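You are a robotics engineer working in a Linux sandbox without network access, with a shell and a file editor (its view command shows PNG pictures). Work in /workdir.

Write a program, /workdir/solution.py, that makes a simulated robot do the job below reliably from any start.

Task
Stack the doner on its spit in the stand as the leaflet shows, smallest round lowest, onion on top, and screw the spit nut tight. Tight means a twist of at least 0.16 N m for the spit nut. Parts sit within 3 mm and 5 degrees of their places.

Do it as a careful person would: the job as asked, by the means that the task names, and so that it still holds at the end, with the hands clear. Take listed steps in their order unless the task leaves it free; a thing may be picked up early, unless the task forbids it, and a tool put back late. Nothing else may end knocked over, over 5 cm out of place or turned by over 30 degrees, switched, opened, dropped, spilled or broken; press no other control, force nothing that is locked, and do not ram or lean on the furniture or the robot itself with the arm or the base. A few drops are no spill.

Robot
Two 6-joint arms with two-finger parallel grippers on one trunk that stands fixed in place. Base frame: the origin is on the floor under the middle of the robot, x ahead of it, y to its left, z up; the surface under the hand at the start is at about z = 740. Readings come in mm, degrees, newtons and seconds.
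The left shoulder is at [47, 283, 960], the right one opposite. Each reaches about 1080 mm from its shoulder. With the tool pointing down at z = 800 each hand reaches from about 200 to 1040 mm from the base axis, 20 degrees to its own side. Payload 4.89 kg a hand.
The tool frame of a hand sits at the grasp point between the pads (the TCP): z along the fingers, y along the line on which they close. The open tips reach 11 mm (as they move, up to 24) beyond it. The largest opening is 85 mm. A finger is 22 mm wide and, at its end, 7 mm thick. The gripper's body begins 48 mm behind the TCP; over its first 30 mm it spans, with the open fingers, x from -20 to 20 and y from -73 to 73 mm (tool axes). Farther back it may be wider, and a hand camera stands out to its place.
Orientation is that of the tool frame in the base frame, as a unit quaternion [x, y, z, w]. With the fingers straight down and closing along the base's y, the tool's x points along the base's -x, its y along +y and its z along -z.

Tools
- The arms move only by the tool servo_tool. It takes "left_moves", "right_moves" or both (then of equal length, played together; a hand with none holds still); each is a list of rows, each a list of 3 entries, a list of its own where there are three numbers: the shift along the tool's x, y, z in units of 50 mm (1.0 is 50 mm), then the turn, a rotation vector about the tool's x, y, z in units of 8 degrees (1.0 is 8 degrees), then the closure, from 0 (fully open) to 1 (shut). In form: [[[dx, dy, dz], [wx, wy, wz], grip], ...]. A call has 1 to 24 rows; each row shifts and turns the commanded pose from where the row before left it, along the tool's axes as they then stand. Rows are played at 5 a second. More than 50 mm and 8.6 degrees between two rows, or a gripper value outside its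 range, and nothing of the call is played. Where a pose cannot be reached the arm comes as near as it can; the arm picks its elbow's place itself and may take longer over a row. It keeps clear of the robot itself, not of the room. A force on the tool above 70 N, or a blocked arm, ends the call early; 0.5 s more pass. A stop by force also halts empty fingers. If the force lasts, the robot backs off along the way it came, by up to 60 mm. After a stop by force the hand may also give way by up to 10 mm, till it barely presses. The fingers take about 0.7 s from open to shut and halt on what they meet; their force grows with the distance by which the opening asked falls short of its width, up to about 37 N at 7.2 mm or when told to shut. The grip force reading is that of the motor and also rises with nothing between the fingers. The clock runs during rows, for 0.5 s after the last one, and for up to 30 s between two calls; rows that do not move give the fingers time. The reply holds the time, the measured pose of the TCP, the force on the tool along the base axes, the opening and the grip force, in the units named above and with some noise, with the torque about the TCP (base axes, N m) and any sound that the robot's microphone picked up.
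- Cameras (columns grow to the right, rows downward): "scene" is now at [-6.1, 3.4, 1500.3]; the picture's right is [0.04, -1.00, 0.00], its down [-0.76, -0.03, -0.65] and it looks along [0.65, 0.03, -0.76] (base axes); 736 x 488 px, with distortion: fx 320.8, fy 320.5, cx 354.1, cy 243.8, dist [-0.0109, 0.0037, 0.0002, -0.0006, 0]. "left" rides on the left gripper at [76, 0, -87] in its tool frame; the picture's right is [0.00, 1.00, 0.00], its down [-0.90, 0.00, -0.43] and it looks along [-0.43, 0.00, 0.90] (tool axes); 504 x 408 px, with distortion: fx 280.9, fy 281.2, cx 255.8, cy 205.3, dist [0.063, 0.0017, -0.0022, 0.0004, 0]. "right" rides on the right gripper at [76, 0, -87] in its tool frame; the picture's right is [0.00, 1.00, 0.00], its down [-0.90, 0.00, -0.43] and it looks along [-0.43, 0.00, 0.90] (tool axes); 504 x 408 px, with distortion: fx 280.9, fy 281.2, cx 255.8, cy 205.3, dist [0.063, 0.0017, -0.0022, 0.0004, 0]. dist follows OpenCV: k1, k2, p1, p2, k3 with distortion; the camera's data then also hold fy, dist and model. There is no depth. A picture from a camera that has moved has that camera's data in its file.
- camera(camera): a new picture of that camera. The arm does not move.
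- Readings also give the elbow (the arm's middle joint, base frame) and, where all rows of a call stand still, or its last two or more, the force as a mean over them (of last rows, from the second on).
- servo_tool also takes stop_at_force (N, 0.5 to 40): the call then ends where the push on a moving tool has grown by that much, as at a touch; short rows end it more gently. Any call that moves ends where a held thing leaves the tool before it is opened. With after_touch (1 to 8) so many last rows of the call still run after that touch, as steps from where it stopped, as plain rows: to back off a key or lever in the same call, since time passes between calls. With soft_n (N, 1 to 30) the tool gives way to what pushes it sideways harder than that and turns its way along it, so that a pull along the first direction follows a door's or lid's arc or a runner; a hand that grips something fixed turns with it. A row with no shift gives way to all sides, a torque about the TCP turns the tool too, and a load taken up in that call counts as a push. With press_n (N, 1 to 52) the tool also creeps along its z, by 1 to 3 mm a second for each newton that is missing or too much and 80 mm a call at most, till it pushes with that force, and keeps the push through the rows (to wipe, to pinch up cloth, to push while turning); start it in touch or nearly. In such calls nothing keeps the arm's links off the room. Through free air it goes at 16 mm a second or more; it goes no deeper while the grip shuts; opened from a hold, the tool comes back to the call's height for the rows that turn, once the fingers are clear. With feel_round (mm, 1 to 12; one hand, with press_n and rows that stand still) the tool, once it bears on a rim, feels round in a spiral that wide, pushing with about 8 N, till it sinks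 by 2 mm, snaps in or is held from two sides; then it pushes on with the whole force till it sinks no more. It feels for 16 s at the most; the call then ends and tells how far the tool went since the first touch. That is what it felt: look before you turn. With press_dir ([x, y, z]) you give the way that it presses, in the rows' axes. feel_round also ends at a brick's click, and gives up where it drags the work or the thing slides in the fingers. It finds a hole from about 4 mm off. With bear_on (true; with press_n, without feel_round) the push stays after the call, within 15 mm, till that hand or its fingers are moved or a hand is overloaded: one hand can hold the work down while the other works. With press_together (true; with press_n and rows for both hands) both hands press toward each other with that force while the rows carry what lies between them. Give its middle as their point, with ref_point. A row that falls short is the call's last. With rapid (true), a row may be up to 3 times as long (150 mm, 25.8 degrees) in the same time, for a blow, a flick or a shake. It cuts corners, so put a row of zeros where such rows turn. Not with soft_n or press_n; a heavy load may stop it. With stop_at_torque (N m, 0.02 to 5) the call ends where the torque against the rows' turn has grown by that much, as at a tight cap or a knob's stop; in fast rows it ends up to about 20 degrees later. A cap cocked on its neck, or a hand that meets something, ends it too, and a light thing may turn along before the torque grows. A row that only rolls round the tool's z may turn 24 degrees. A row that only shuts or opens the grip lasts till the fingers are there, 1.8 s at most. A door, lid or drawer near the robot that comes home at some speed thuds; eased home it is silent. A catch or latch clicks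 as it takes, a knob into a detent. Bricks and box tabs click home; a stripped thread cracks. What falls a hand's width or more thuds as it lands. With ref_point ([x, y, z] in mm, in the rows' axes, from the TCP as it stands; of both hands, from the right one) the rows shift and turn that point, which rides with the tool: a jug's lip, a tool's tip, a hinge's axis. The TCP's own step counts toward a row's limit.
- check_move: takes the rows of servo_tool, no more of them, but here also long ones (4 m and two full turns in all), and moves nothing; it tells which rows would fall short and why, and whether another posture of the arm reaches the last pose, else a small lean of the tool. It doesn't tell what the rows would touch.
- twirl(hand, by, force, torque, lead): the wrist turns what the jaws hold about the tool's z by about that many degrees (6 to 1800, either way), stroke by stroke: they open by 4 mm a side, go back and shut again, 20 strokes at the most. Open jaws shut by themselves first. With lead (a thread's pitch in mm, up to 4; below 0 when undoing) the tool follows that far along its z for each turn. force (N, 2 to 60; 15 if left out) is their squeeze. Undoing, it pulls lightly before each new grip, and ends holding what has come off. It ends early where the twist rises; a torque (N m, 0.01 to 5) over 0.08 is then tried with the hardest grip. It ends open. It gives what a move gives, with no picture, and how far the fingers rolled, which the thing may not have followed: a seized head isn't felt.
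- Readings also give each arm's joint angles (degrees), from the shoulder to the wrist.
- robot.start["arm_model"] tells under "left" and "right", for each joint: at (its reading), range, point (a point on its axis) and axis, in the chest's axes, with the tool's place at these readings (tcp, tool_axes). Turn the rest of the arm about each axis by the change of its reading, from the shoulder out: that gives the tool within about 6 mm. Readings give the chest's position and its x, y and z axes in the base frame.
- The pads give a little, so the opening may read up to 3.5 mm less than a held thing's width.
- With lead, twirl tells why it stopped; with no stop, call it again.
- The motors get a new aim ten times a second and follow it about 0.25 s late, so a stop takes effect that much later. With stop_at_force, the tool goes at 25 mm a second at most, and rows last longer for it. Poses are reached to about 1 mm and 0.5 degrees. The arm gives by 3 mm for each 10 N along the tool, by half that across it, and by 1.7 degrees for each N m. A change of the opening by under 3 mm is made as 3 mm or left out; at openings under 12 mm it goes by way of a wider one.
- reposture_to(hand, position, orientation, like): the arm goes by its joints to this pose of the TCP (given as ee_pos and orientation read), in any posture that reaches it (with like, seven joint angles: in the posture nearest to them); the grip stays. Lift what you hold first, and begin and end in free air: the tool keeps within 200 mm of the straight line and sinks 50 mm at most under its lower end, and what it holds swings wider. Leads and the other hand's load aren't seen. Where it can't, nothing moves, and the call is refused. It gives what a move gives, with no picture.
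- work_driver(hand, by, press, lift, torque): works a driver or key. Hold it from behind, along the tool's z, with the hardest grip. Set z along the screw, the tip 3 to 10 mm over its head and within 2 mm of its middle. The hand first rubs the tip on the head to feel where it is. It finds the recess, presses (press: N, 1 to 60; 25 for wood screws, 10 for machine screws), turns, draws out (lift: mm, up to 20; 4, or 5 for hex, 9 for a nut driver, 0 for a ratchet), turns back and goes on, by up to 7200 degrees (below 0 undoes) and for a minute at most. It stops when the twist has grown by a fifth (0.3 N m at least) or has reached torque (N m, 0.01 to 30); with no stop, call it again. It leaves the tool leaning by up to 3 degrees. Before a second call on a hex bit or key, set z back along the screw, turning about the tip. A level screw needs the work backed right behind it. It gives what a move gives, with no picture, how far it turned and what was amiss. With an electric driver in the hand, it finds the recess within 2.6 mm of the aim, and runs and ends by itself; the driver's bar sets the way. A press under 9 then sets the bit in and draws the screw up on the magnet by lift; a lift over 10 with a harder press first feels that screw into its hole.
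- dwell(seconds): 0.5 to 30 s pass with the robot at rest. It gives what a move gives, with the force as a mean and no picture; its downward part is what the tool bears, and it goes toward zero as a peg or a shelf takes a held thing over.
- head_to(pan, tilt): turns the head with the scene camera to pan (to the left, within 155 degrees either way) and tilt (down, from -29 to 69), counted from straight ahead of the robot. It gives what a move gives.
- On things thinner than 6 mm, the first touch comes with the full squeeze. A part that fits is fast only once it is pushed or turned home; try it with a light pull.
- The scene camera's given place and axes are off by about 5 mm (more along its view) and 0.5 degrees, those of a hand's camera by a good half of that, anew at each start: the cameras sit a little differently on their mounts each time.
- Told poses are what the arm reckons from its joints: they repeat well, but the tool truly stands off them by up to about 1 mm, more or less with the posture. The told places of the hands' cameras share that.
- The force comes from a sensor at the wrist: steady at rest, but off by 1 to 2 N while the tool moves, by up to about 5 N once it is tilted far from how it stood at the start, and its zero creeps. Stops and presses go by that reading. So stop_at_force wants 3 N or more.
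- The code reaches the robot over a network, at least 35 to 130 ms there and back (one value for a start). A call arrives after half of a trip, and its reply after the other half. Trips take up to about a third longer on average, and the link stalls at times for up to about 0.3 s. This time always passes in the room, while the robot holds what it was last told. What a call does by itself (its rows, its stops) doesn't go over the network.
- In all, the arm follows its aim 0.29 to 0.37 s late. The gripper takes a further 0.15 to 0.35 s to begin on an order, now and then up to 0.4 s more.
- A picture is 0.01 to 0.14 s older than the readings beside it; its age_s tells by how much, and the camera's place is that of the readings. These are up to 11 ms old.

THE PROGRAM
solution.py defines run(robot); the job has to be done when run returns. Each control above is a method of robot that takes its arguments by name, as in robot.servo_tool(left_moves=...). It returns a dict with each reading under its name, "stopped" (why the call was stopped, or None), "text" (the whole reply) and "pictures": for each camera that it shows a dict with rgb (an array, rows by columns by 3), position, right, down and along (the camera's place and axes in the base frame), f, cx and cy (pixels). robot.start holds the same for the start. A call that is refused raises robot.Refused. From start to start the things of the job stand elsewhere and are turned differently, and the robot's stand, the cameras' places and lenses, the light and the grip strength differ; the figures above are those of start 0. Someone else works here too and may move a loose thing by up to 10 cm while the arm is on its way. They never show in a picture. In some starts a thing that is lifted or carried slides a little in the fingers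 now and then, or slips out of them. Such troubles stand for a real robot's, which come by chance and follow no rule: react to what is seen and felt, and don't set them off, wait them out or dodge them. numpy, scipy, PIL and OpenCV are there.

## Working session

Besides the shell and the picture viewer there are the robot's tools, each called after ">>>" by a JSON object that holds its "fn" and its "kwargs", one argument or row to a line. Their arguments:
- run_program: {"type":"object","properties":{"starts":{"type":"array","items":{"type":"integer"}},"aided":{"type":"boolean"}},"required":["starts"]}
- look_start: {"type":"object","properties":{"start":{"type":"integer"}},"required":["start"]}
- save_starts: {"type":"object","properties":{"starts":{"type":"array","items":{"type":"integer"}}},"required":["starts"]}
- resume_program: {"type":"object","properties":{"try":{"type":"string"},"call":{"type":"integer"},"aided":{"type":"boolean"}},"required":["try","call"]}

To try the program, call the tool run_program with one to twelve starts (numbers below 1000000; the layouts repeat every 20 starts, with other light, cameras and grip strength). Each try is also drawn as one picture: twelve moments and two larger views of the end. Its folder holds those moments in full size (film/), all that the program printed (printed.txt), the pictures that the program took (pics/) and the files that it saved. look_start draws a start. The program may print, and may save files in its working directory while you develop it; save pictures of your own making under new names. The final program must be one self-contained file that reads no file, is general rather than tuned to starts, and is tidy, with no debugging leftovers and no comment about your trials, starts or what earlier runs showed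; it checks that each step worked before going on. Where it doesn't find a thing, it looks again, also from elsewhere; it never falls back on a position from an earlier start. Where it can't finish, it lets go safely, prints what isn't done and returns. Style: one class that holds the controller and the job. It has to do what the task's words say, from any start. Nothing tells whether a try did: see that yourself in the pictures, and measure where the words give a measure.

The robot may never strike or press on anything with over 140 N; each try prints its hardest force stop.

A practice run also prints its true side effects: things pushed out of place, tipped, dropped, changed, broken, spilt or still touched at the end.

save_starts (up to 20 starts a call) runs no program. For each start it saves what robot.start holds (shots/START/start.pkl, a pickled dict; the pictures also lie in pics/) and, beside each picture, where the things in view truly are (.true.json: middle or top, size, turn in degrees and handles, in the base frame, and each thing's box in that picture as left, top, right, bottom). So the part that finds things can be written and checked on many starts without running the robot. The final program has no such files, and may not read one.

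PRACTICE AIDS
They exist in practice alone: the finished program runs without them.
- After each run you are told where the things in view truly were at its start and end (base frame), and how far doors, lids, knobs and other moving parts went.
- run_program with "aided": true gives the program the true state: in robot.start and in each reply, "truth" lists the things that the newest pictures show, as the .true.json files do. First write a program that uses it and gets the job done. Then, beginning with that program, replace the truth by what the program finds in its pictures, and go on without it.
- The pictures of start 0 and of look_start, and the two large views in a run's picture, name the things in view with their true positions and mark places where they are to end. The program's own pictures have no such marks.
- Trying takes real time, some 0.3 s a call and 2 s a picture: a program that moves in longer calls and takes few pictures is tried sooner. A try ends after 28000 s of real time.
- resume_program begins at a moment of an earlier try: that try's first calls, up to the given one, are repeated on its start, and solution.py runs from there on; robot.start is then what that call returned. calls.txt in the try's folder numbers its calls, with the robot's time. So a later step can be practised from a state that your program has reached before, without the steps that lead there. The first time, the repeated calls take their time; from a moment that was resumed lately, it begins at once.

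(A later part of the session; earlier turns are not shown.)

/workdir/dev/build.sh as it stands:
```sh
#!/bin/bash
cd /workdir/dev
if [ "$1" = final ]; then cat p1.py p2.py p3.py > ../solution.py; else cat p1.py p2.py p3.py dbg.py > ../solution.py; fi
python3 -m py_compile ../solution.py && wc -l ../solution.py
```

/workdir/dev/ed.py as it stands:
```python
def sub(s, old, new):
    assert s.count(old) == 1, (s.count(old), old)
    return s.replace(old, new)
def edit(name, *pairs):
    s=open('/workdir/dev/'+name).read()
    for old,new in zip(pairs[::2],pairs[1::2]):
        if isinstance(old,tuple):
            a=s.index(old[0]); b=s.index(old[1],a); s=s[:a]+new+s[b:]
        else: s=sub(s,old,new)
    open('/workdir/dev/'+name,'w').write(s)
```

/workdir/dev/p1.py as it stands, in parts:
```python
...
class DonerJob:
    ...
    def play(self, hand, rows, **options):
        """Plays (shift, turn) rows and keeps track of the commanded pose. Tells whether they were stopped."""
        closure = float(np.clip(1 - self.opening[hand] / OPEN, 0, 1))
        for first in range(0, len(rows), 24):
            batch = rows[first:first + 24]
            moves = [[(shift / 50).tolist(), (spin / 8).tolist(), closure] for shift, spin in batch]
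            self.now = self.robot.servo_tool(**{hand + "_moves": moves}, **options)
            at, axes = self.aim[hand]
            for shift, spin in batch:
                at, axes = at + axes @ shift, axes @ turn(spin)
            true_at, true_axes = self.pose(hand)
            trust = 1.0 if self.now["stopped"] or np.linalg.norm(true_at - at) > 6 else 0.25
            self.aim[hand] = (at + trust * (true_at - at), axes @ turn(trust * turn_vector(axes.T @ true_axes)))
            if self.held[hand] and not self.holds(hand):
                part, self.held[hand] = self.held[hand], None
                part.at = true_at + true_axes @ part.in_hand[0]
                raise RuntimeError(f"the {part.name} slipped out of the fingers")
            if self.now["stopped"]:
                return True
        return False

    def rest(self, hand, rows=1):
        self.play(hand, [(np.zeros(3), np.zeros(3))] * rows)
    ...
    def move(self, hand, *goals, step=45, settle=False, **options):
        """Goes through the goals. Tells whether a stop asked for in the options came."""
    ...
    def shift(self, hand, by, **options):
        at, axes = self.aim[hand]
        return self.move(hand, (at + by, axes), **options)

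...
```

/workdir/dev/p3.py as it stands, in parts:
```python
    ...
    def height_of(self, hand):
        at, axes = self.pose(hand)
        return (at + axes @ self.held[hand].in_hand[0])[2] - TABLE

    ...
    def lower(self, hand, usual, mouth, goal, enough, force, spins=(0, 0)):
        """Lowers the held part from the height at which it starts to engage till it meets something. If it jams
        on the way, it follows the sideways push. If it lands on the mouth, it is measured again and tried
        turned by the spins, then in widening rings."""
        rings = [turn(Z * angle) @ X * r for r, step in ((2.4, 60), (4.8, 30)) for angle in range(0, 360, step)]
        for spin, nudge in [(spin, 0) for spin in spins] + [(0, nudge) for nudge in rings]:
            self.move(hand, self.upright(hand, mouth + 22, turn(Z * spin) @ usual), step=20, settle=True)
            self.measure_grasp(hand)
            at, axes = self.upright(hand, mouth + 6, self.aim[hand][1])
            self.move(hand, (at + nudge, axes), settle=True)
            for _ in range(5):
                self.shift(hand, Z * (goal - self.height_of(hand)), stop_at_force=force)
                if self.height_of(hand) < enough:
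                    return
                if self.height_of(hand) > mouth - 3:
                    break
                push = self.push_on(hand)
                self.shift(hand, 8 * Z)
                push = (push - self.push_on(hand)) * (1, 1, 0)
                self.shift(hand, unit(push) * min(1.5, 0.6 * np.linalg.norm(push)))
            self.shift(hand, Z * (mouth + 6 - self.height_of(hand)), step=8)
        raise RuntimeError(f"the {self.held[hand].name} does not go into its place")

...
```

```bash
cd /workdir/dev; python3 - <<'E'
from ed import *
edit('p3.py',"""                self.shift(hand, Z * (goal - self.height_of(hand)), stop_at_force=force)
""","""                end = self.aim[hand][0] + Z * (goal - self.height_of(hand))
                self.move(hand, *[(end + left * Z, axes) for left in np.linspace(9, 0, 7)], stop_at_force=force)
""",
'''        """Lowers the held part from the height at which it starts to engage till it meets something. If it jams
        on the way, it follows the sideways push. If it lands on the mouth, it is measured again and tried
        turned by the spins, then in widening rings."""
''','''        """Lowers the held part from the height at which it starts to engage, slowly near the goal, till it meets
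        something. If it jams on the way, it follows the sideways push. If it lands on the mouth, it is measured
        again and tried turned by the spins, then in widening rings."""
''')
edit('p1.py',"""            if self.now["stopped"]:
                return True
""","""            if self.now["stopped"]:
                if "limit" in self.now["stopped"]:
                    print(f"the {hand} hand was overloaded at {true_at.round().tolist()}")
                return True
""")
E
./build.sh final; awk 'length>120' ../solution.py
```

```text
1497 ../solution.py
```

>>> {"fn": "run_program", "kwargs": {
  "starts": [5300,5323,5344,5366,5388,5391,5412,5434,5455,5478,5489,5510]
}}

```text
start 5300: the program ran to its end; ended at 763 s after 388 calls; force stops 0; side effects: none; picture: runs/034_start5300/film.png
truly, at the start (base frame, mm): doner spit middle [517.0, -25.0, 768.0], turned 86.0 degrees; spit plate middle [680.0, 157.0, 795.0], turned -4.0 degrees; small lamb round middle [689.0, 281.0, 789.0], turned -4.0 degrees; small chicken round middle [644.0, -350.0, 795.0], turned -4.0 degrees; medium lamb round middle [653.0, -226.0, 801.0], turned -4.0 degrees; medium chicken round middle [694.0, 343.0, 807.0], turned -4.0 degrees; large lamb round middle [685.0, 219.0, 813.0], turned -4.0 degrees; large chicken round middle [648.0, -288.0, 819.0], turned -4.0 degrees; cored onion half middle [494.0, -298.0, 753.0], turned 0.0 degrees; spit nut middle [683.0, -137.0, 754.0], turned -92.0 degrees; leaflet middle [909.0, -159.0, 873.0], turned -82.0 degrees
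truly, at the end (base frame, mm): spit plate middle [697.0, -29.0, 806.0], turned -108.0 degrees; small lamb round middle [696.0, -29.0, 819.0], turned -112.0 degrees; small chicken round middle [696.0, -29.0, 841.0], turned -33.0 degrees; medium lamb round middle [696.0, -29.0, 863.0], turned -35.0 degrees; medium chicken round middle [696.0, -28.0, 885.0], turned -83.0 degrees; large lamb round middle [696.0, -28.0, 907.0], turned -70.0 degrees; large chicken round middle [697.0, -29.0, 929.0], turned -12.0 degrees; cored onion half middle [697.0, -29.0, 953.0], turned -108.0 degrees; spit nut middle [697.0, -29.0, 982.0], turned -52.0 degrees
the nut took a twist of 0.22 N m
the doner is stacked and the nut is tight

start 5323: the program ran to its end; ended at 774 s after 390 calls; force stops 0; side effects: none; picture: runs/034_start5323/film.png
truly, at the start (base frame, mm): doner spit middle [498.0, -2.0, 768.0], turned 90.0 degrees; spit plate middle [647.0, 191.0, 795.0], turned 0.0 degrees; small lamb round middle [647.0, 315.0, 789.0], turned 0.0 degrees; small chicken round middle [649.0, -317.0, 795.0], turned 0.0 degrees; medium lamb round middle [648.0, -193.0, 801.0], turned 0.0 degrees; medium chicken round middle [647.0, 377.0, 807.0], turned 0.0 degrees; large lamb round middle [647.0, 253.0, 813.0], turned 0.0 degrees; large chicken round middle [649.0, -255.0, 819.0], turned 0.0 degrees; cored onion half middle [525.0, -369.0, 753.0], turned 94.0 degrees; spit nut middle [579.0, -134.0, 754.0], turned -151.0 degrees
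truly, at the end (base frame, mm): spit plate middle [679.0, 7.0, 806.0], turned -103.0 degrees; small lamb round middle [680.0, 7.0, 819.0], turned -106.0 degrees; small chicken round middle [679.0, 8.0, 841.0], turned -25.0 degrees; medium lamb round middle [679.0, 7.0, 863.0], turned -30.0 degrees; medium chicken round middle [677.0, 8.0, 885.0], turned -78.0 degrees; large lamb round middle [676.0, 8.0, 907.0], turned -66.0 degrees; large chicken round middle [678.0, 8.0, 929.0], turned -9.0 degrees; cored onion half middle [678.0, 8.0, 953.0], turned -88.0 degrees; spit nut middle [678.0, 7.0, 982.0], turned 19.0 degrees
the nut took a twist of 0.23 N m
the doner is stacked and the nut is tight

start 5344: the program ran to its end; ended at 761 s after 389 calls; force stops 0; side effects: none; picture: runs/034_start5344/film.png
truly, at the start (base frame, mm): doner spit middle [510.0, -27.0, 768.0], turned 84.0 degrees; spit plate middle [680.0, 149.0, 795.0], turned -6.0 degrees; small lamb round middle [694.0, 272.0, 789.0], turned -6.0 degrees; small chicken round middle [625.0, -356.0, 795.0], turned -6.0 degrees; medium lamb round middle [639.0, -233.0, 801.0], turned -6.0 degrees; medium chicken round middle [700.0, 334.0, 807.0], turned -6.0 degrees; large lamb round middle [687.0, 210.0, 813.0], turned -6.0 degrees; large chicken round middle [632.0, -295.0, 819.0], turned -6.0 degrees; cored onion half middle [613.0, -165.0, 753.0], turned -159.0 degrees; spit nut middle [495.0, -260.0, 754.0], turned 120.0 degrees
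truly, at the end (base frame, mm): spit plate middle [690.0, -38.0, 806.0], turned -109.0 degrees; small lamb round middle [689.0, -38.0, 819.0], turned -114.0 degrees; small chicken round middle [689.0, -38.0, 841.0], turned -34.0 degrees; medium lamb round middle [689.0, -38.0, 863.0], turned -37.0 degrees; medium chicken round middle [689.0, -37.0, 885.0], turned -85.0 degrees; large lamb round middle [689.0, -37.0, 907.0], turned -74.0 degrees; large chicken round middle [690.0, -37.0, 929.0], turned -14.0 degrees; cored onion half middle [690.0, -38.0, 953.0], turned -125.0 degrees; spit nut middle [690.0, -37.0, 982.0], turned -41.0 degrees
the nut took a twist of 0.22 N m
the doner is stacked and the nut is tight

start 5366: the program ran to its end; ended at 828 s after 407 calls; force stops 0; side effects: none; picture: runs/034_start5366/film.png
truly, at the start (base frame, mm): doner spit middle [511.0, -68.0, 768.0], turned 83.0 degrees; spit plate middle [682.0, 107.0, 795.0], turned -7.0 degrees; small lamb round middle [696.0, 230.0, 789.0], turned -7.0 degrees; small chicken round middle [624.0, -398.0, 795.0], turned -7.0 degrees; medium lamb round middle [638.0, -275.0, 801.0], turned -7.0 degrees; medium chicken round middle [703.0, 292.0, 807.0], turned -7.0 degrees; large lamb round middle [689.0, 168.0, 813.0], turned -7.0 degrees; large chicken round middle [631.0, -336.0, 819.0], turned -7.0 degrees; cored onion half middle [761.0, -216.0, 753.0], turned 137.0 degrees; spit nut middle [512.0, -388.0, 754.0], turned -134.0 degrees
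truly, at the end (base frame, mm): spit plate middle [690.0, -79.0, 806.0], turned -109.0 degrees; small lamb round middle [691.0, -79.0, 819.0], turned -109.0 degrees; small chicken round middle [689.0, -80.0, 841.0], turned -34.0 degrees; medium lamb round middle [689.0, -80.0, 863.0], turned -37.0 degrees; medium chicken round middle [690.0, -79.0, 885.0], turned -82.0 degrees; large lamb round middle [689.0, -79.0, 907.0], turned -72.0 degrees; large chicken round middle [690.0, -80.0, 929.0], turned -14.0 degrees; cored onion half middle [690.0, -80.0, 953.0], turned -113.0 degrees; spit nut middle [691.0, -79.0, 982.0], turned 19.0 degrees
the right hand did not get hold of the onion
the nut took a twist of 0.22 N m
the doner is stacked and the nut is tight

start 5388: the program ran to its end; ended at 811 s after 410 calls; force stops 0; side effects: none; picture: runs/034_start5388/film.png
truly, at the start (base frame, mm): doner spit middle [458.0, -23.0, 768.0], turned 91.0 degrees; spit plate middle [605.0, 171.0, 795.0], turned 1.0 degrees; small lamb round middle [604.0, 295.0, 789.0], turned 1.0 degrees; small chicken round middle [611.0, -337.0, 795.0], turned 1.0 degrees; medium lamb round middle [610.0, -213.0, 801.0], turned 1.0 degrees; medium chicken round middle [603.0, 357.0, 807.0], turned 1.0 degrees; large lamb round middle [605.0, 233.0, 813.0], turned 1.0 degrees; large chicken round middle [611.0, -275.0, 819.0], turned 1.0 degrees; cored onion half middle [780.0, -37.0, 753.0], turned -129.0 degrees; spit nut middle [452.0, -186.0, 754.0], turned -93.0 degrees; leaflet middle [967.0, -67.0, 873.0], turned -82.0 degrees
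truly, at the end (base frame, mm): spit plate middle [638.0, -12.0, 806.0], turned -102.0 degrees; small lamb round middle [639.0, -12.0, 819.0], turned -104.0 degrees; small chicken round middle [638.0, -12.0, 840.0], turned -32.0 degrees; medium lamb round middle [638.0, -12.0, 862.0], turned -27.0 degrees; medium chicken round middle [636.0, -12.0, 884.0], turned -78.0 degrees; large lamb round middle [636.0, -12.0, 906.0], turned -66.0 degrees; large chicken round middle [636.0, -12.0, 928.0], turned -7.0 degrees; cored onion half middle [637.0, -13.0, 952.0], turned -29.0 degrees; spit nut middle [638.0, -12.0, 982.0], turned 82.0 degrees
the right hand did not get hold of the onion
the nut took a twist of 0.22 N m
the doner is stacked and the nut is tight

start 5391: the program ran to its end; ended at 824 s after 426 calls; force stops 1, the hardest at 70 N; side effects: none; picture: runs/034_start5391/film.png
truly, at the start (base frame, mm): doner spit middle [455.0, 52.0, 768.0], turned 92.0 degrees; spit plate middle [598.0, 249.0, 795.0], turned 2.0 degrees; small lamb round middle [594.0, 373.0, 789.0], turned 2.0 degrees; small chicken round middle [615.0, -258.0, 795.0], turned 2.0 degrees; medium lamb round middle [611.0, -134.0, 801.0], turned 2.0 degrees; medium chicken round middle [592.0, 435.0, 807.0], turned 2.0 degrees; large lamb round middle [596.0, 311.0, 813.0], turned 2.0 degrees; large chicken round middle [613.0, -196.0, 819.0], turned 2.0 degrees; cored onion half middle [603.0, -42.0, 753.0], turned -22.0 degrees; spit nut middle [639.0, -314.0, 754.0], turned -29.0 degrees
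truly, at the end (base frame, mm): spit plate middle [634.0, 67.0, 806.0], turned -117.0 degrees; small lamb round middle [634.0, 66.0, 819.0], turned -117.0 degrees; small chicken round middle [634.0, 65.0, 841.0], turned -39.0 degrees; medium lamb round middle [635.0, 67.0, 863.0], turned -39.0 degrees; medium chicken round middle [635.0, 66.0, 885.0], turned -88.0 degrees; large lamb round middle [633.0, 67.0, 907.0], turned -63.0 degrees; large chicken round middle [633.0, 67.0, 929.0], turned -6.0 degrees; cored onion half middle [635.0, 66.0, 953.0], turned 7.0 degrees; spit nut middle [634.0, 67.0, 982.0], turned 179.0 degrees
the left hand was overloaded at [587.0, 93.0, 923.0]
the left hand did not get to its goal: stopped in row 1 (left hand): the force on the tool passed its limit at 70 N (the readings are from after the stop); the commanded pose is now the measured one
the nut took a twist of 0.23 N m
the doner is stacked and the nut is tight

start 5412: the program ran to its end; ended at 730 s after 390 calls; force stops 0; side effects: none; picture: runs/034_start5412/film.png
truly, at the start (base frame, mm): doner spit middle [493.0, 51.0, 768.0], turned 92.0 degrees; spit plate middle [637.0, 249.0, 795.0], turned 2.0 degrees; small lamb round middle [633.0, 373.0, 789.0], turned 2.0 degrees; small chicken round middle [653.0, -259.0, 795.0], turned 2.0 degrees; medium lamb round middle [649.0, -135.0, 801.0], turned 2.0 degrees; medium chicken round middle [631.0, 435.0, 807.0], turned 2.0 degrees; large lamb round middle [635.0, 311.0, 813.0], turned 2.0 degrees; large chicken round middle [651.0, -197.0, 819.0], turned 2.0 degrees; cored onion half middle [577.0, -334.0, 753.0], turned 74.0 degrees; spit nut middle [462.0, -126.0, 754.0], turned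 -32.0 degrees
truly, at the end (base frame, mm): spit plate middle [673.0, 67.0, 806.0], turned -120.0 degrees; small lamb round middle [673.0, 66.0, 819.0], turned -123.0 degrees; small chicken round middle [672.0, 66.0, 841.0], turned -84.0 degrees; medium lamb round middle [672.0, 65.0, 863.0], turned -47.0 degrees; medium chicken round middle [673.0, 67.0, 885.0], turned -92.0 degrees; large lamb round middle [671.0, 66.0, 907.0], turned -64.0 degrees; large chicken round middle [672.0, 65.0, 929.0], turned -6.0 degrees; cored onion half middle [673.0, 65.0, 953.0], turned 178.0 degrees; spit nut middle [673.0, 66.0, 982.0], turned 144.0 degrees
the nut took a twist of 0.26 N m
the doner is stacked and the nut is tight

start 5434: the program ran to its end; ended at 1059 s after 640 calls; force stops 0; side effects: none; picture: runs/034_start5434/film.png
truly, at the start (base frame, mm): doner spit middle [584.0, -205.0, 768.0], turned 85.0 degrees; spit plate middle [749.0, -25.0, 795.0], turned -5.0 degrees; small lamb round middle [758.0, 99.0, 789.0], turned -5.0 degrees; small chicken round middle [708.0, -531.0, 795.0], turned -5.0 degrees; medium lamb round middle [718.0, -407.0, 801.0], turned -5.0 degrees; medium chicken round middle [763.0, 161.0, 807.0], turned -5.0 degrees; large lamb round middle [753.0, 37.0, 813.0], turned -5.0 degrees; large chicken round middle [713.0, -469.0, 819.0], turned -5.0 degrees; cored onion half middle [731.0, -337.0, 753.0], turned 103.0 degrees; spit nut middle [870.0, -282.0, 754.0], turned 167.0 degrees
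truly, at the end (base frame, mm): doner spit middle [764.0, -211.0, 865.0], turned -4.0 degrees; spit plate middle [763.0, -210.0, 806.0], turned -101.0 degrees; small lamb round middle [763.0, -210.0, 819.0], turned -116.0 degrees; small chicken round middle [764.0, -210.0, 841.0], turned -28.0 degrees; medium lamb round middle [764.0, -212.0, 863.0], turned -31.0 degrees; medium chicken round middle [765.0, -211.0, 885.0], turned -79.0 degrees; large lamb round middle [765.0, -210.0, 907.0], turned -68.0 degrees; large chicken round middle [765.0, -210.0, 929.0], turned -8.0 degrees; cored onion half middle [765.0, -211.0, 953.0], turned 105.0 degrees; spit nut middle [866.0, -283.0, 754.0], turned 158.0 degrees
the nut does not go into its place
something is in the right hand's way
the nut does not go into its place
something is in the right hand's way
something is in the right hand's way
something is in the right hand's way
something is in the right hand's way
stopping: no success in 7 attempts
not done: nut

start 5455: the program ran to its end; ended at 762 s after 388 calls; force stops 0; side effects: none; picture: runs/034_start5455/film.png
truly, at the start (base frame, mm): doner spit middle [593.0, -44.0, 768.0], turned 85.0 degrees; spit plate middle [760.0, 134.0, 795.0], turned -5.0 degrees; small lamb round middle [772.0, 258.0, 789.0], turned -5.0 degrees; small chicken round middle [714.0, -372.0, 795.0], turned -5.0 degrees; medium lamb round middle [725.0, -248.0, 801.0], turned -5.0 degrees; medium chicken round middle [777.0, 319.0, 807.0], turned -5.0 degrees; large lamb round middle [766.0, 196.0, 813.0], turned -5.0 degrees; large chicken round middle [720.0, -310.0, 819.0], turned -5.0 degrees; cored onion half middle [554.0, -412.0, 753.0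], turned -104.0 degrees; spit nut middle [728.0, -190.0, 754.0], turned 50.0 degrees
truly, at the end (base frame, mm): spit plate middle [774.0, -53.0, 806.0], turned -109.0 degrees; small lamb round middle [774.0, -53.0, 819.0], turned -110.0 degrees; small chicken round middle [774.0, -53.0, 841.0], turned -35.0 degrees; medium lamb round middle [773.0, -53.0, 863.0], turned -36.0 degrees; medium chicken round middle [774.0, -52.0, 885.0], turned -84.0 degrees; large lamb round middle [773.0, -51.0, 907.0], turned -73.0 degrees; large chicken round middle [774.0, -51.0, 929.0], turned -13.0 degrees; cored onion half middle [773.0, -51.0, 953.0], turned 150.0 degrees; spit nut middle [774.0, -52.0, 982.0], turned 84.0 degrees
the nut took a twist of 0.22 N m
the doner is stacked and the nut is tight

start 5478: the program ran to its end; ended at 1056 s after 671 calls; force stops 0; side effects: none; picture: runs/034_start5478/film.png
truly, at the start (base frame, mm): doner spit middle [516.0, 19.0, 768.0], turned 93.0 degrees; spit plate middle [656.0, 219.0, 795.0], turned 3.0 degrees; small lamb round middle [650.0, 343.0, 789.0], turned 3.0 degrees; small chicken round middle [682.0, -288.0, 795.0], turned 3.0 degrees; medium lamb round middle [675.0, -164.0, 801.0], turned 3.0 degrees; medium chicken round middle [646.0, 405.0, 807.0], turned 3.0 degrees; large lamb round middle [653.0, 281.0, 813.0], turned 3.0 degrees; large chicken round middle [679.0, -226.0, 819.0], turned 3.0 degrees; cored onion half middle [576.0, -404.0, 753.0], turned 99.0 degrees; spit nut middle [657.0, -82.0, 754.0], turned 107.0 degrees
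truly, at the end (base frame, mm): spit plate middle [695.0, 37.0, 806.0], turned -106.0 degrees; small lamb round middle [694.0, 37.0, 819.0], turned -101.0 degrees; small chicken round middle [694.0, 37.0, 841.0], turned -24.0 degrees; medium lamb round middle [695.0, 36.0, 863.0], turned -28.0 degrees; medium chicken round middle [695.0, 36.0, 885.0], turned -73.0 degrees; large lamb round middle [694.0, 37.0, 907.0], turned -65.0 degrees; large chicken round middle [693.0, 37.0, 929.0], turned -11.0 degrees; cored onion half middle [696.0, 37.0, 953.0], turned -135.0 degrees; spit nut middle [695.0, 37.0, 982.0], turned 99.0 degrees
the nut does not go into its place
the nut took a twist of 0.22 N m
the doner is stacked and the nut is tight

start 5489: the program ran to its end; ended at 745 s after 395 calls; force stops 0; side effects: none; picture: runs/034_start5489/film.png
truly, at the start (base frame, mm): doner spit middle [575.0, 63.0, 768.0], turned 95.0 degrees; spit plate middle [709.0, 267.0, 795.0], turned 5.0 degrees; small lamb round middle [699.0, 391.0, 789.0], turned 5.0 degrees; small chicken round middle [750.0, -239.0, 795.0], turned 5.0 degrees; medium lamb round middle [740.0, -116.0, 801.0], turned 5.0 degrees; medium chicken round middle [694.0, 452.0, 807.0], turned 5.0 degrees; large lamb round middle [704.0, 329.0, 813.0], turned 5.0 degrees; large chicken round middle [745.0, -177.0, 819.0], turned 5.0 degrees; cored onion half middle [678.0, -39.0, 753.0], turned 21.0 degrees; spit nut middle [647.0, -281.0, 754.0], turned 159.0 degrees
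truly, at the end (base frame, mm): spit plate middle [754.0, 87.0, 806.0], turned -120.0 degrees; small lamb round middle [754.0, 87.0, 819.0], turned -119.0 degrees; small chicken round middle [753.0, 86.0, 841.0], turned -77.0 degrees; medium lamb round middle [754.0, 87.0, 863.0], turned -36.0 degrees; medium chicken round middle [755.0, 87.0, 885.0], turned -72.0 degrees; large lamb round middle [752.0, 86.0, 907.0], turned -60.0 degrees; large chicken round middle [752.0, 86.0, 929.0], turned -1.0 degrees; cored onion half middle [754.0, 86.0, 953.0], turned -14.0 degrees; spit nut middle [754.0, 86.0, 982.0], turned -167.0 degrees
the nut took a twist of 0.28 N m
the doner is stacked and the nut is tight

start 5510: the program ran to its end; ended at 776 s after 413 calls; force stops 1, the hardest at 70 N; side effects: none; picture: runs/034_start5510/film.png
truly, at the start (base frame, mm): doner spit middle [495.0, -183.0, 768.0], turned 87.0 degrees; spit plate middle [655.0, 1.0, 795.0], turned -3.0 degrees; small lamb round middle [662.0, 125.0, 789.0], turned -3.0 degrees; small chicken round middle [627.0, -506.0, 795.0], turned -3.0 degrees; medium lamb round middle [634.0, -382.0, 801.0], turned -3.0 degrees; medium chicken round middle [666.0, 187.0, 807.0], turned -3.0 degrees; large lamb round middle [659.0, 63.0, 813.0], turned -3.0 degrees; large chicken round middle [630.0, -444.0, 819.0], turned -3.0 degrees; cored onion half middle [462.0, -593.0, 753.0], turned -139.0 degrees; spit nut middle [785.0, -526.0, 754.0], turned 105.0 degrees; leaflet middle [859.0, -57.0, 873.0], turned -90.0 degrees
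truly, at the end (base frame, mm): spit plate middle [674.0, -184.0, 806.0], turned -106.0 degrees; small lamb round middle [674.0, -184.0, 819.0], turned -108.0 degrees; small chicken round middle [674.0, -185.0, 841.0], turned -30.0 degrees; medium lamb round middle [674.0, -185.0, 863.0], turned -33.0 degrees; medium chicken round middle [674.0, -185.0, 885.0], turned -80.0 degrees; large lamb round middle [673.0, -184.0, 907.0], turned -68.0 degrees; large chicken round middle [674.0, -185.0, 929.0], turned -10.0 degrees; cored onion half middle [676.0, -184.0, 953.0], turned -38.0 degrees; spit nut middle [675.0, -184.0, 982.0], turned -124.0 degrees
the right hand was overloaded at [676.0, -183.0, 962.0]
the nut took a twist of 0.22 N m
the doner is stacked and the nut is tight
```

```bash
cd /workdir; ls dev; wc -l solution.py; sed -n 1,330p solution.py
```

```text
base.py
build.sh
cal1.py
cal2.py
cases.py
clear.py
dbg.py
dry.py
dry2.py
dry3.py
ed.py
fit.py
light.py
loc.py
loc2.py
m1.py
m2.py
m3.py
m4.py
m5.py
mont.py
off.py
p1.bak12
p1.bak13
p1.bak21
p1.bak24
p1.bak26
p1.bak31
p1.py
p2.bak12
p2.bak13
p2.bak21
p2.bak24
p2.bak26
p2.bak31
p2.py
p3.bak12
p3.bak13
p3.bak21
p3.bak24
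p3.bak26
p3.bak31
p3.py
rec.sh
solution_026.py
solution_031.py
sum.sh
t1.py
t10.py
t11.py
t12.py
t13.py
t2.py
t20.py
t21.py
t22.py
t23.py
t24.py
t25.py
t26.py
t3.py
t4.py
t5.py
t6.py
t7.py
t8.py
t9.py
vis.py
z.py
1497 solution.py
"""Stacks a doner on its spit as the leaflet shows and screws the spit nut tight.

Lengths are in mm, angles in degrees, forces in N. The stand's frame has its origin on the table
under the socket. A part's own z axis points up once it is on the spit.
"""
from contextlib import suppress
from functools import lru_cache
from itertools import product
from types import SimpleNamespace

import cv2
import numpy as np
from scipy.optimize import least_squares
from scipy.spatial.transform import Rotation

SIDE = {"left": 1, "right": -1}
OTHER = {"left": "right", "right": "left"}
X, Y, Z = np.eye(3)
DOWN = np.diag([-1.0, 1.0, -1.0])
OPEN = 85.0
CAMERA_AT = np.array([76.0, 0.0, -87.0])
CAMERA_ALONG = np.array([-0.43, 0.0, 0.903])
CAMERA_BODY = np.array([(x, y, z) for x in (40, 102) for y in (-24, 24) for z in (-125, -75)], float)
SHOULDER = np.array([60.0, 420.0, 960.0])
UPPER_ARM, FOREARM, WRIST_ASIDE, WRIST_LINK, WRIST_BEHIND = 425.0, 392.0, 134.0, 100.0, 242.0
TRUNK = (np.array([0, 0, 975.0]), np.eye(3), (130, 330, 125))

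TABLE = 740.0
TRAVEL = 300.0              # heights from here on count from the table
STAND_HALF, STAND_TOP = 79.4, 6.0
SOCKET_TOP, SOCKET_FLOOR = 48.0, 8.0
SPIT_LENGTH, COLLAR = 234.0, (48.0, 56.0)
SPIT_TIP = SOCKET_FLOOR + SPIT_LENGTH
SPIT_ON_REST, NUT_ON_TIP, NUT_DOWN = 28.0, 250.7, 241.7
RACK_FLOOR, RACK_WALL, SLOT_PITCH = 5.0, 42.0, 62.0
# Each round: its radius, how far in from the rim it is gripped, and the pitch of the fingers in the rack.
ROUNDS = (("small lamb", 44, 2, 75), ("small chicken", 50, 2, 75), ("medium lamb", 56, 6, 65),
          ("medium chicken", 62, 8, 60), ("large lamb", 68, 12, 45), ("large chicken", 74, 12, 45))
HUES = {"lamb": (-12, 17, 0.36), "chicken": (20, 44, 0.36),     # from, to, least saturation
        "onion": (-80, -12, 0.13), "brass": (25, 60, 0.45)}
# Points of the stand's frame at which one hand may pass a part to the other.
MEETINGS = ((-150, 0, 220), (-150, 0, 300), (-110, 130, 270), (-110, -130, 270), (-70, 0, 340), (-210, 0, 260))
THREAD_PITCH, TWIST = 1.5, 0.22
ATTEMPTS = 7


def turn(vector):
    return Rotation.from_rotvec(np.asarray(vector, float), degrees=True).as_matrix()


def turn_vector(matrix):
    return Rotation.from_matrix(matrix).as_rotvec(degrees=True)


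def unit(vector):
    return vector / (np.linalg.norm(vector, axis=-1, keepdims=True) + 1e-12)


def swing(a, b):
    """The shortest turn that takes direction a to direction b."""
    axis = np.cross(a, b)
    return turn(unit(axis) * np.degrees(np.arctan2(np.linalg.norm(axis), a @ b)))


def step_between(start, goal):
    """The shift and the turn from one (position, axes) pose to another, in the axes of the first."""
    return (goal[0] - start[0]) @ start[1], turn_vector(start[1].T @ goal[1])


def lean(axis):
    return np.degrees(np.arccos(np.clip(axis[2], -1, 1)))


def frames_along(directions):
    """Axes whose z points along each of the directions."""
    first = unit(np.cross(directions, (0.36, 0.48, 0.8)))
    return np.stack([first, np.cross(directions, first), directions], -1)


def tool_axes(closing, fingers):
    return np.c_[np.cross(closing, fingers), closing, fingers]


def square(size):
    return np.ones((int(size) | 1,) * 2, np.uint8)


def box(low, high):
    return np.array([[x, y, z] for x in (low[0], high[0]) for y in (low[1], high[1])
                     for z in (low[2], high[2])], float)


def lathe(*profile):
    a = np.linspace(0, 2 * np.pi, 72, endpoint=False)
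    return np.concatenate([np.c_[r * np.cos(a), r * np.sin(a), np.full(len(a), z)] for r, z in profile])


def grid(*spans):
    """All combinations of offsets, each span given as (reach, step) or 0."""
    axes = [np.arange(-s[0], s[0] + 1e-6, s[1]) if s else [0.0] for s in spans]
    return np.stack(np.meshgrid(*axes, indexing="ij"), -1).reshape(-1, len(spans))


def make_part(name, colour, solids, radius, height, width, **more):
    """A part as convex solids about its middle. The fingers meet it at its width and close as far as squeeze.
    Marks are rings that show on its faces, and foot is a ring of another colour on its underside. Trust tells how
    true its outline is, and up to the height sunk something hides it. Match is 0 while its place is not known."""
    random, shapes = np.random.default_rng(0), solids[:1] * 2 + solids
    a, b = np.concatenate([random.choice(solid, (120 // len(shapes), 2)) for solid in shapes]).transpose(1, 0, 2)
    points = a + random.uniform(0, 1, (len(a), 1)) ** (1 if height > 2 * radius else 3) * (b - a)
    usual = dict(squeeze=0.0, hole=0.0, marks=[], foot=None, trust=1.0, sunk=-10.0,
                 at=None, axes=np.eye(3), match=0.0, slot=None, grasp=None, in_hand=None)
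    return SimpleNamespace(name=name, colour=colour, solids=solids, radius=radius, height=height, width=width,
                           size=max(radius, height / 2), points=points, **{**usual, **more})


def make_disc(name, colour, solid, radius, height, hole, **more):
    marks = [lathe((hole, side * height / 2)) for side in (-1, 1)]
    return make_part(name, colour, [solid], radius, height, height, hole=hole, marks=marks, **more)


def placed(part, at, axes, **changes):
    """A copy of a part at another place."""
    return SimpleNamespace(**{**vars(part), "at": np.array(at, float), "axes": axes, **changes})


def rolled(spit):
    """Copies of the spit, its square bar turned about its length by various angles."""
    return [placed(spit, spit.at, spit.axes @ turn(Z * roll)) for roll in range(0, 90, 15)]


def make_parts():
    """The parts in the leaflet's order."""
    bar = np.r_[box((-4.5, -4.5, 0), (4.5, 4.5, 208)), box((-6, -6, 1.5), (6, 6, 202))]
    collar = lathe((18, COLLAR[0]), (18, COLLAR[1]))
    thread = lathe((4.8, 208), (4.8, 232.5), (3.5, SPIT_LENGTH))
    spit = make_part("spit", None, [s - Z * SPIT_LENGTH / 2 for s in (bar, collar, thread)], 18, SPIT_LENGTH, 12)
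    plate = make_disc("plate", None, lathe((49.7, -2), (49.7, 2)), 50, 4, 8.9, bite=4, pitch=70)
    rounds = [make_disc(name + " round", name.split()[1], lathe((r - 3, -10), (r - 1, -8), (r - 1, 8), (r - 3, 10)),
                        r, 22, 10.7, bite=bite, pitch=pitch, trust=0.15, squeeze=16.5 - (r - 44) / 10)
              for name, r, bite, pitch in ROUNDS]
    dome = lathe((26, -13), (26.4, -6), (25.4, 1), (20.9, 8), (14.8, 12.4))
    onion = make_part("onion", "onion", [dome], 27, 26, 54, squeeze=48, trust=0.6, foot=("grey", lathe((22, -13))),
                      marks=[lathe(ring) for ring in ((14.9, 12.4), (9.2, 12.4), (9.2, -13))])
    lobes = np.radians([a + b for a in range(0, 360, 60) for b in (-7, 0, 7)])
    edge = (21.1, -5.4), (21.1, 8.8), (19, 12)
    knob = np.array([[r * np.cos(a), r * np.sin(a), z] for a in lobes for r, z in edge])
    nut = make_part("nut", "black", [knob, lathe((14, -13.7), (14, -5.4))], 21, 27.4, 42,
                    foot=("brass", lathe((10, -13.7))))
    return [spit, plate, *rounds, onion, nut]


def option(cost, at, axes, opening, run=0, **more):
    """A pose that a hand might take with its fingers that far open, coming from at + run, to shut to a width."""
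    more.setdefault("width", opening)
    return SimpleNamespace(cost=cost, at=at, axes=axes, opening=opening, run=run * np.ones(3), **more)


def finger_solids(width):
    """The gripper's fingers and palm at an opening, as convex solids in the tool frame."""
    angle = np.arcsin((width / 2 - 5.7) / 57.5)
    drop, crank = 57.5 * np.cos(angle) - 77.5, np.radians(40) - angle
    knuckle = (37 + 31.7 * np.cos(crank - 0.12), -83.5 + 31.7 * np.sin(crank - 0.12))
    half = width / 2
    pad = [(11, half, drop + 44.5), (11, half + 7.5, drop + 44.5), (11, half + 15, drop + 14),
           (11, half + 15, drop), (11, half, drop)]
    link = [(14, half + 2, drop + 6), (14, half + 31, drop - 2), (14, *knuckle), (19, 8, -72)]
    solids = [box((-17, -38, -90), (17, 38, -48))]
    for shape in (pad, link):
        for side in (-1, 1):
            solids.append(np.array([(s * x, side * y, z) for x, y, z in shape for s in (-1, 1)]))
    return solids


def hand_boxes(at, axes, width):
    """A gripper with its camera and its wrist as obstacles."""
    spans = [(solid.min(0), solid.max(0)) for solid in finger_solids(width) + [CAMERA_BODY]]
    return [(at + axes @ (low + high) / 2, axes, (high - low) / 2) for low, high in spans] + \
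           [(at - 190 * axes[:, 2], axes, (48, 100))]


@lru_cache
def hand_points(width):
    """Points on a gripper, its camera and its wrist in the tool frame, each with a radius."""
    solids = finger_solids(width) + [CAMERA_BODY]
    points = np.unique(np.concatenate([(s[:, None] + s).reshape(-1, 3) / 2 for s in solids]).round(), axis=0)
    return np.r_[np.c_[points, np.zeros(len(points))], [(0, 0, -z, 43) for z in range(115, 240, 15)]]


def arm_at(hand, flipped, at, axes):
    """The degrees that the arm's joints have left at a pose of the tool, and balls that cover wrist and forearm."""
    side = SIDE[hand]
    shoulder = SHOULDER * (1, side, 1)
    wrist = at - WRIST_BEHIND * axes[:, 2] - shoulder
    bearing = np.arctan2(wrist[1], wrist[0]) + side * np.arcsin(min(1, WRIST_ASIDE / np.hypot(*wrist[:2])))
    ahead, across = np.array([np.cos(bearing), np.sin(bearing), 0]), np.array([-np.sin(bearing), np.cos(bearing), 0])
    link = unit(np.cross(axes[:, 2], across)) * (-1 if flipped else 1)
    joint = wrist - WRIST_LINK * link
    out, up = joint @ ahead, joint[2]
    elbow = np.arccos(np.clip((out ** 2 + up ** 2 - UPPER_ARM ** 2 - FOREARM ** 2) / (2 * UPPER_ARM * FOREARM), -1, 1))
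    lift = np.arctan2(out, up) - np.arctan2(FOREARM * np.sin(elbow), UPPER_ARM + FOREARM * np.cos(elbow))
    bend = (np.degrees(lift + elbow - np.arctan2(link @ ahead, link[2])) + 166.5) % 360 - 76.5
    swivel, roll = np.degrees(np.arccos(np.clip([abs(axes[:, 2] @ across), -link @ axes[:, 0]], -1, 1)))
    slack = min(np.degrees(elbow) / 2 - 1, 160 - np.degrees(elbow), bend + 66, 273 - bend, swivel - 10, 175 - roll)
    end = joint + side * WRIST_ASIDE * across
    forearm = unit(UPPER_ARM * (np.sin(lift) * ahead + np.cos(lift) * Z) - end)
    balls = [wrist + 20 * link, wrist - 40 * link, joint - 20 * side * across, (joint + end) / 2,
             *(end + np.outer(np.arange(0, FOREARM, 65), forearm))]
    return slack, np.c_[balls + shoulder, np.full(len(balls), 50.0)]


def distance(points, obstacle):
    """From points to a box of three half sizes or a cylinder of two, given with its middle and axes."""
    at, axes, half = obstacle
    local = np.abs((points - at) @ axes)
    if len(half) == 2:
        local = np.stack([np.hypot(local[..., 0], local[..., 1]), local[..., 2]], -1)
    beyond = local - half
    return np.linalg.norm(np.maximum(beyond, 0), axis=-1) + np.minimum(beyond.max(-1), 0)


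class DonerJob:
    def __init__(self, robot):
        self.robot = robot
        self.now = robot.start
        self.aim = {hand: self.pose(hand) for hand in SIDE}
        self.opening = dict.fromkeys(SIDE, OPEN)
        self.flipped = dict.fromkeys(SIDE, False)
        self.held = dict.fromkeys(SIDE)
        self.mount = {camera: np.zeros(6) for camera in ("scene", *SIDE)}
        self.white = {camera: np.ones(3) for camera in self.mount}
        self.parts = make_parts()
        self.spit, self.plate, *self.rounds, self.onion, self.nut = self.parts
        self.done = []
        self.origin, self.yaw = np.array([0, 0, TABLE]), 0.0
        self.fixtures = []
        self.balanced = set()
        self.way_back = dict.fromkeys(SIDE)
        self.failures = 0
        self.random = np.random.default_rng(0)

    # ------------------------------------------------------------------ moving

    def pose(self, hand):
        return (np.array(self.now[hand + "_ee_pos"], float),
                Rotation.from_quat(self.now[hand + "_orientation"]).as_matrix())

    def at(self, x, y, z):
        """A point of the stand's frame in the base frame."""
        return self.origin + turn(Z * self.yaw) @ np.array([x, y, z], float)

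    def in_stand_frame(self, point):
        return (point - self.origin) @ turn(Z * self.yaw)

    def nearer_hand(self, point):
        return "left" if self.in_stand_frame(point)[1] > 40 else "right"

    def tool(self, heading, pitch, roll=0):
        """Fingers pitched up from straight down toward a heading of the stand's frame."""
        return turn(Z * (self.yaw + heading)) @ turn(-Y * pitch) @ DOWN @ turn(Z * roll)

    def play(self, hand, rows, **options):
        """Plays (shift, turn) rows and keeps track of the commanded pose. Tells whether they were stopped."""
        closure = float(np.clip(1 - self.opening[hand] / OPEN, 0, 1))
        for first in range(0, len(rows), 24):
            batch = rows[first:first + 24]
            moves = [[(shift / 50).tolist(), (spin / 8).tolist(), closure] for shift, spin in batch]
            self.now = self.robot.servo_tool(**{hand + "_moves": moves}, **options)
            at, axes = self.aim[hand]
            for shift, spin in batch:
                at, axes = at + axes @ shift, axes @ turn(spin)
            true_at, true_axes = self.pose(hand)
            trust = 1.0 if self.now["stopped"] or np.linalg.norm(true_at - at) > 6 else 0.25
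            self.aim[hand] = (at + trust * (true_at - at), axes @ turn(trust * turn_vector(axes.T @ true_axes)))
            if self.held[hand] and not self.holds(hand):
                part, self.held[hand] = self.held[hand], None
                part.at = true_at + true_axes @ part.in_hand[0]
                raise RuntimeError(f"the {part.name} slipped out of the fingers")
            if self.now["stopped"]:
                if "limit" in self.now["stopped"]:
                    print(f"the {hand} hand was overloaded at {true_at.round().tolist()}")
                return True
        return False

    def rest(self, hand, rows=1):
        self.play(hand, [(np.zeros(3), np.zeros(3))] * rows)

    def path(self, hand, start, goal, step=45):
        """The straight line between two (position, axes) poses in rows, never winding the wrist past its stop."""
        home = self.tool(0, 60, 180) if self.flipped[hand] else self.tool(0, 0)

        def split(at, axes):
            tilt = swing(home[:, 2], axes[:, 2])
            return np.r_[at, turn_vector(tilt), turn_vector((tilt @ home).T @ axes)[2]]

        shift, spin = np.linalg.norm(step_between(start, goal), axis=1)
        least, ends = int(max(shift / step, spin / 8.4)), (split(*start), split(*goal))
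        for count in range(least + 2, least + 60):
            poses = [(c[:3], turn(c[3:6]) @ home @ turn(Z * c[6])) for c in np.linspace(*ends, count)]
            if all(np.linalg.norm(spin) < 8.5 for _, spin in map(step_between, poses, poses[1:])):
                break
        return poses[1:]

    def passable(self, hand, start, goal):
        return all(self.slack(hand, *pose) > 4 for pose in self.path(hand, start, goal))

    def move(self, hand, *goals, step=45, settle=False, **options):
        """Goes through the goals. Tells whether a stop asked for in the options came."""
        poses = [self.aim[hand]]
        for goal in goals:
            poses += self.path(hand, poses[-1], goal, step)
        if settle:
            poses.append(poses[-1])
        stopped = self.play(hand, list(map(step_between, poses, poses[1:])), **options)
        if not options and (stopped or np.linalg.norm(self.pose(hand)[0] - poses[-1][0]) > 8):
            raise RuntimeError(f"the {hand} hand did not get to its goal: {self.now['stopped'] or 'out of reach'}")
        return stopped

    def shift(self, hand, by, **options):
        at, axes = self.aim[hand]
        return self.move(hand, (at + by, axes), **options)

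    def grip(self, hand, opening):
        self.opening[hand] = opening
        self.rest(hand)
        for _ in range(3):
            before = self.now[hand + "_width"]
            if abs(before - opening) < 1.5:
                break
            self.rest(hand)
```

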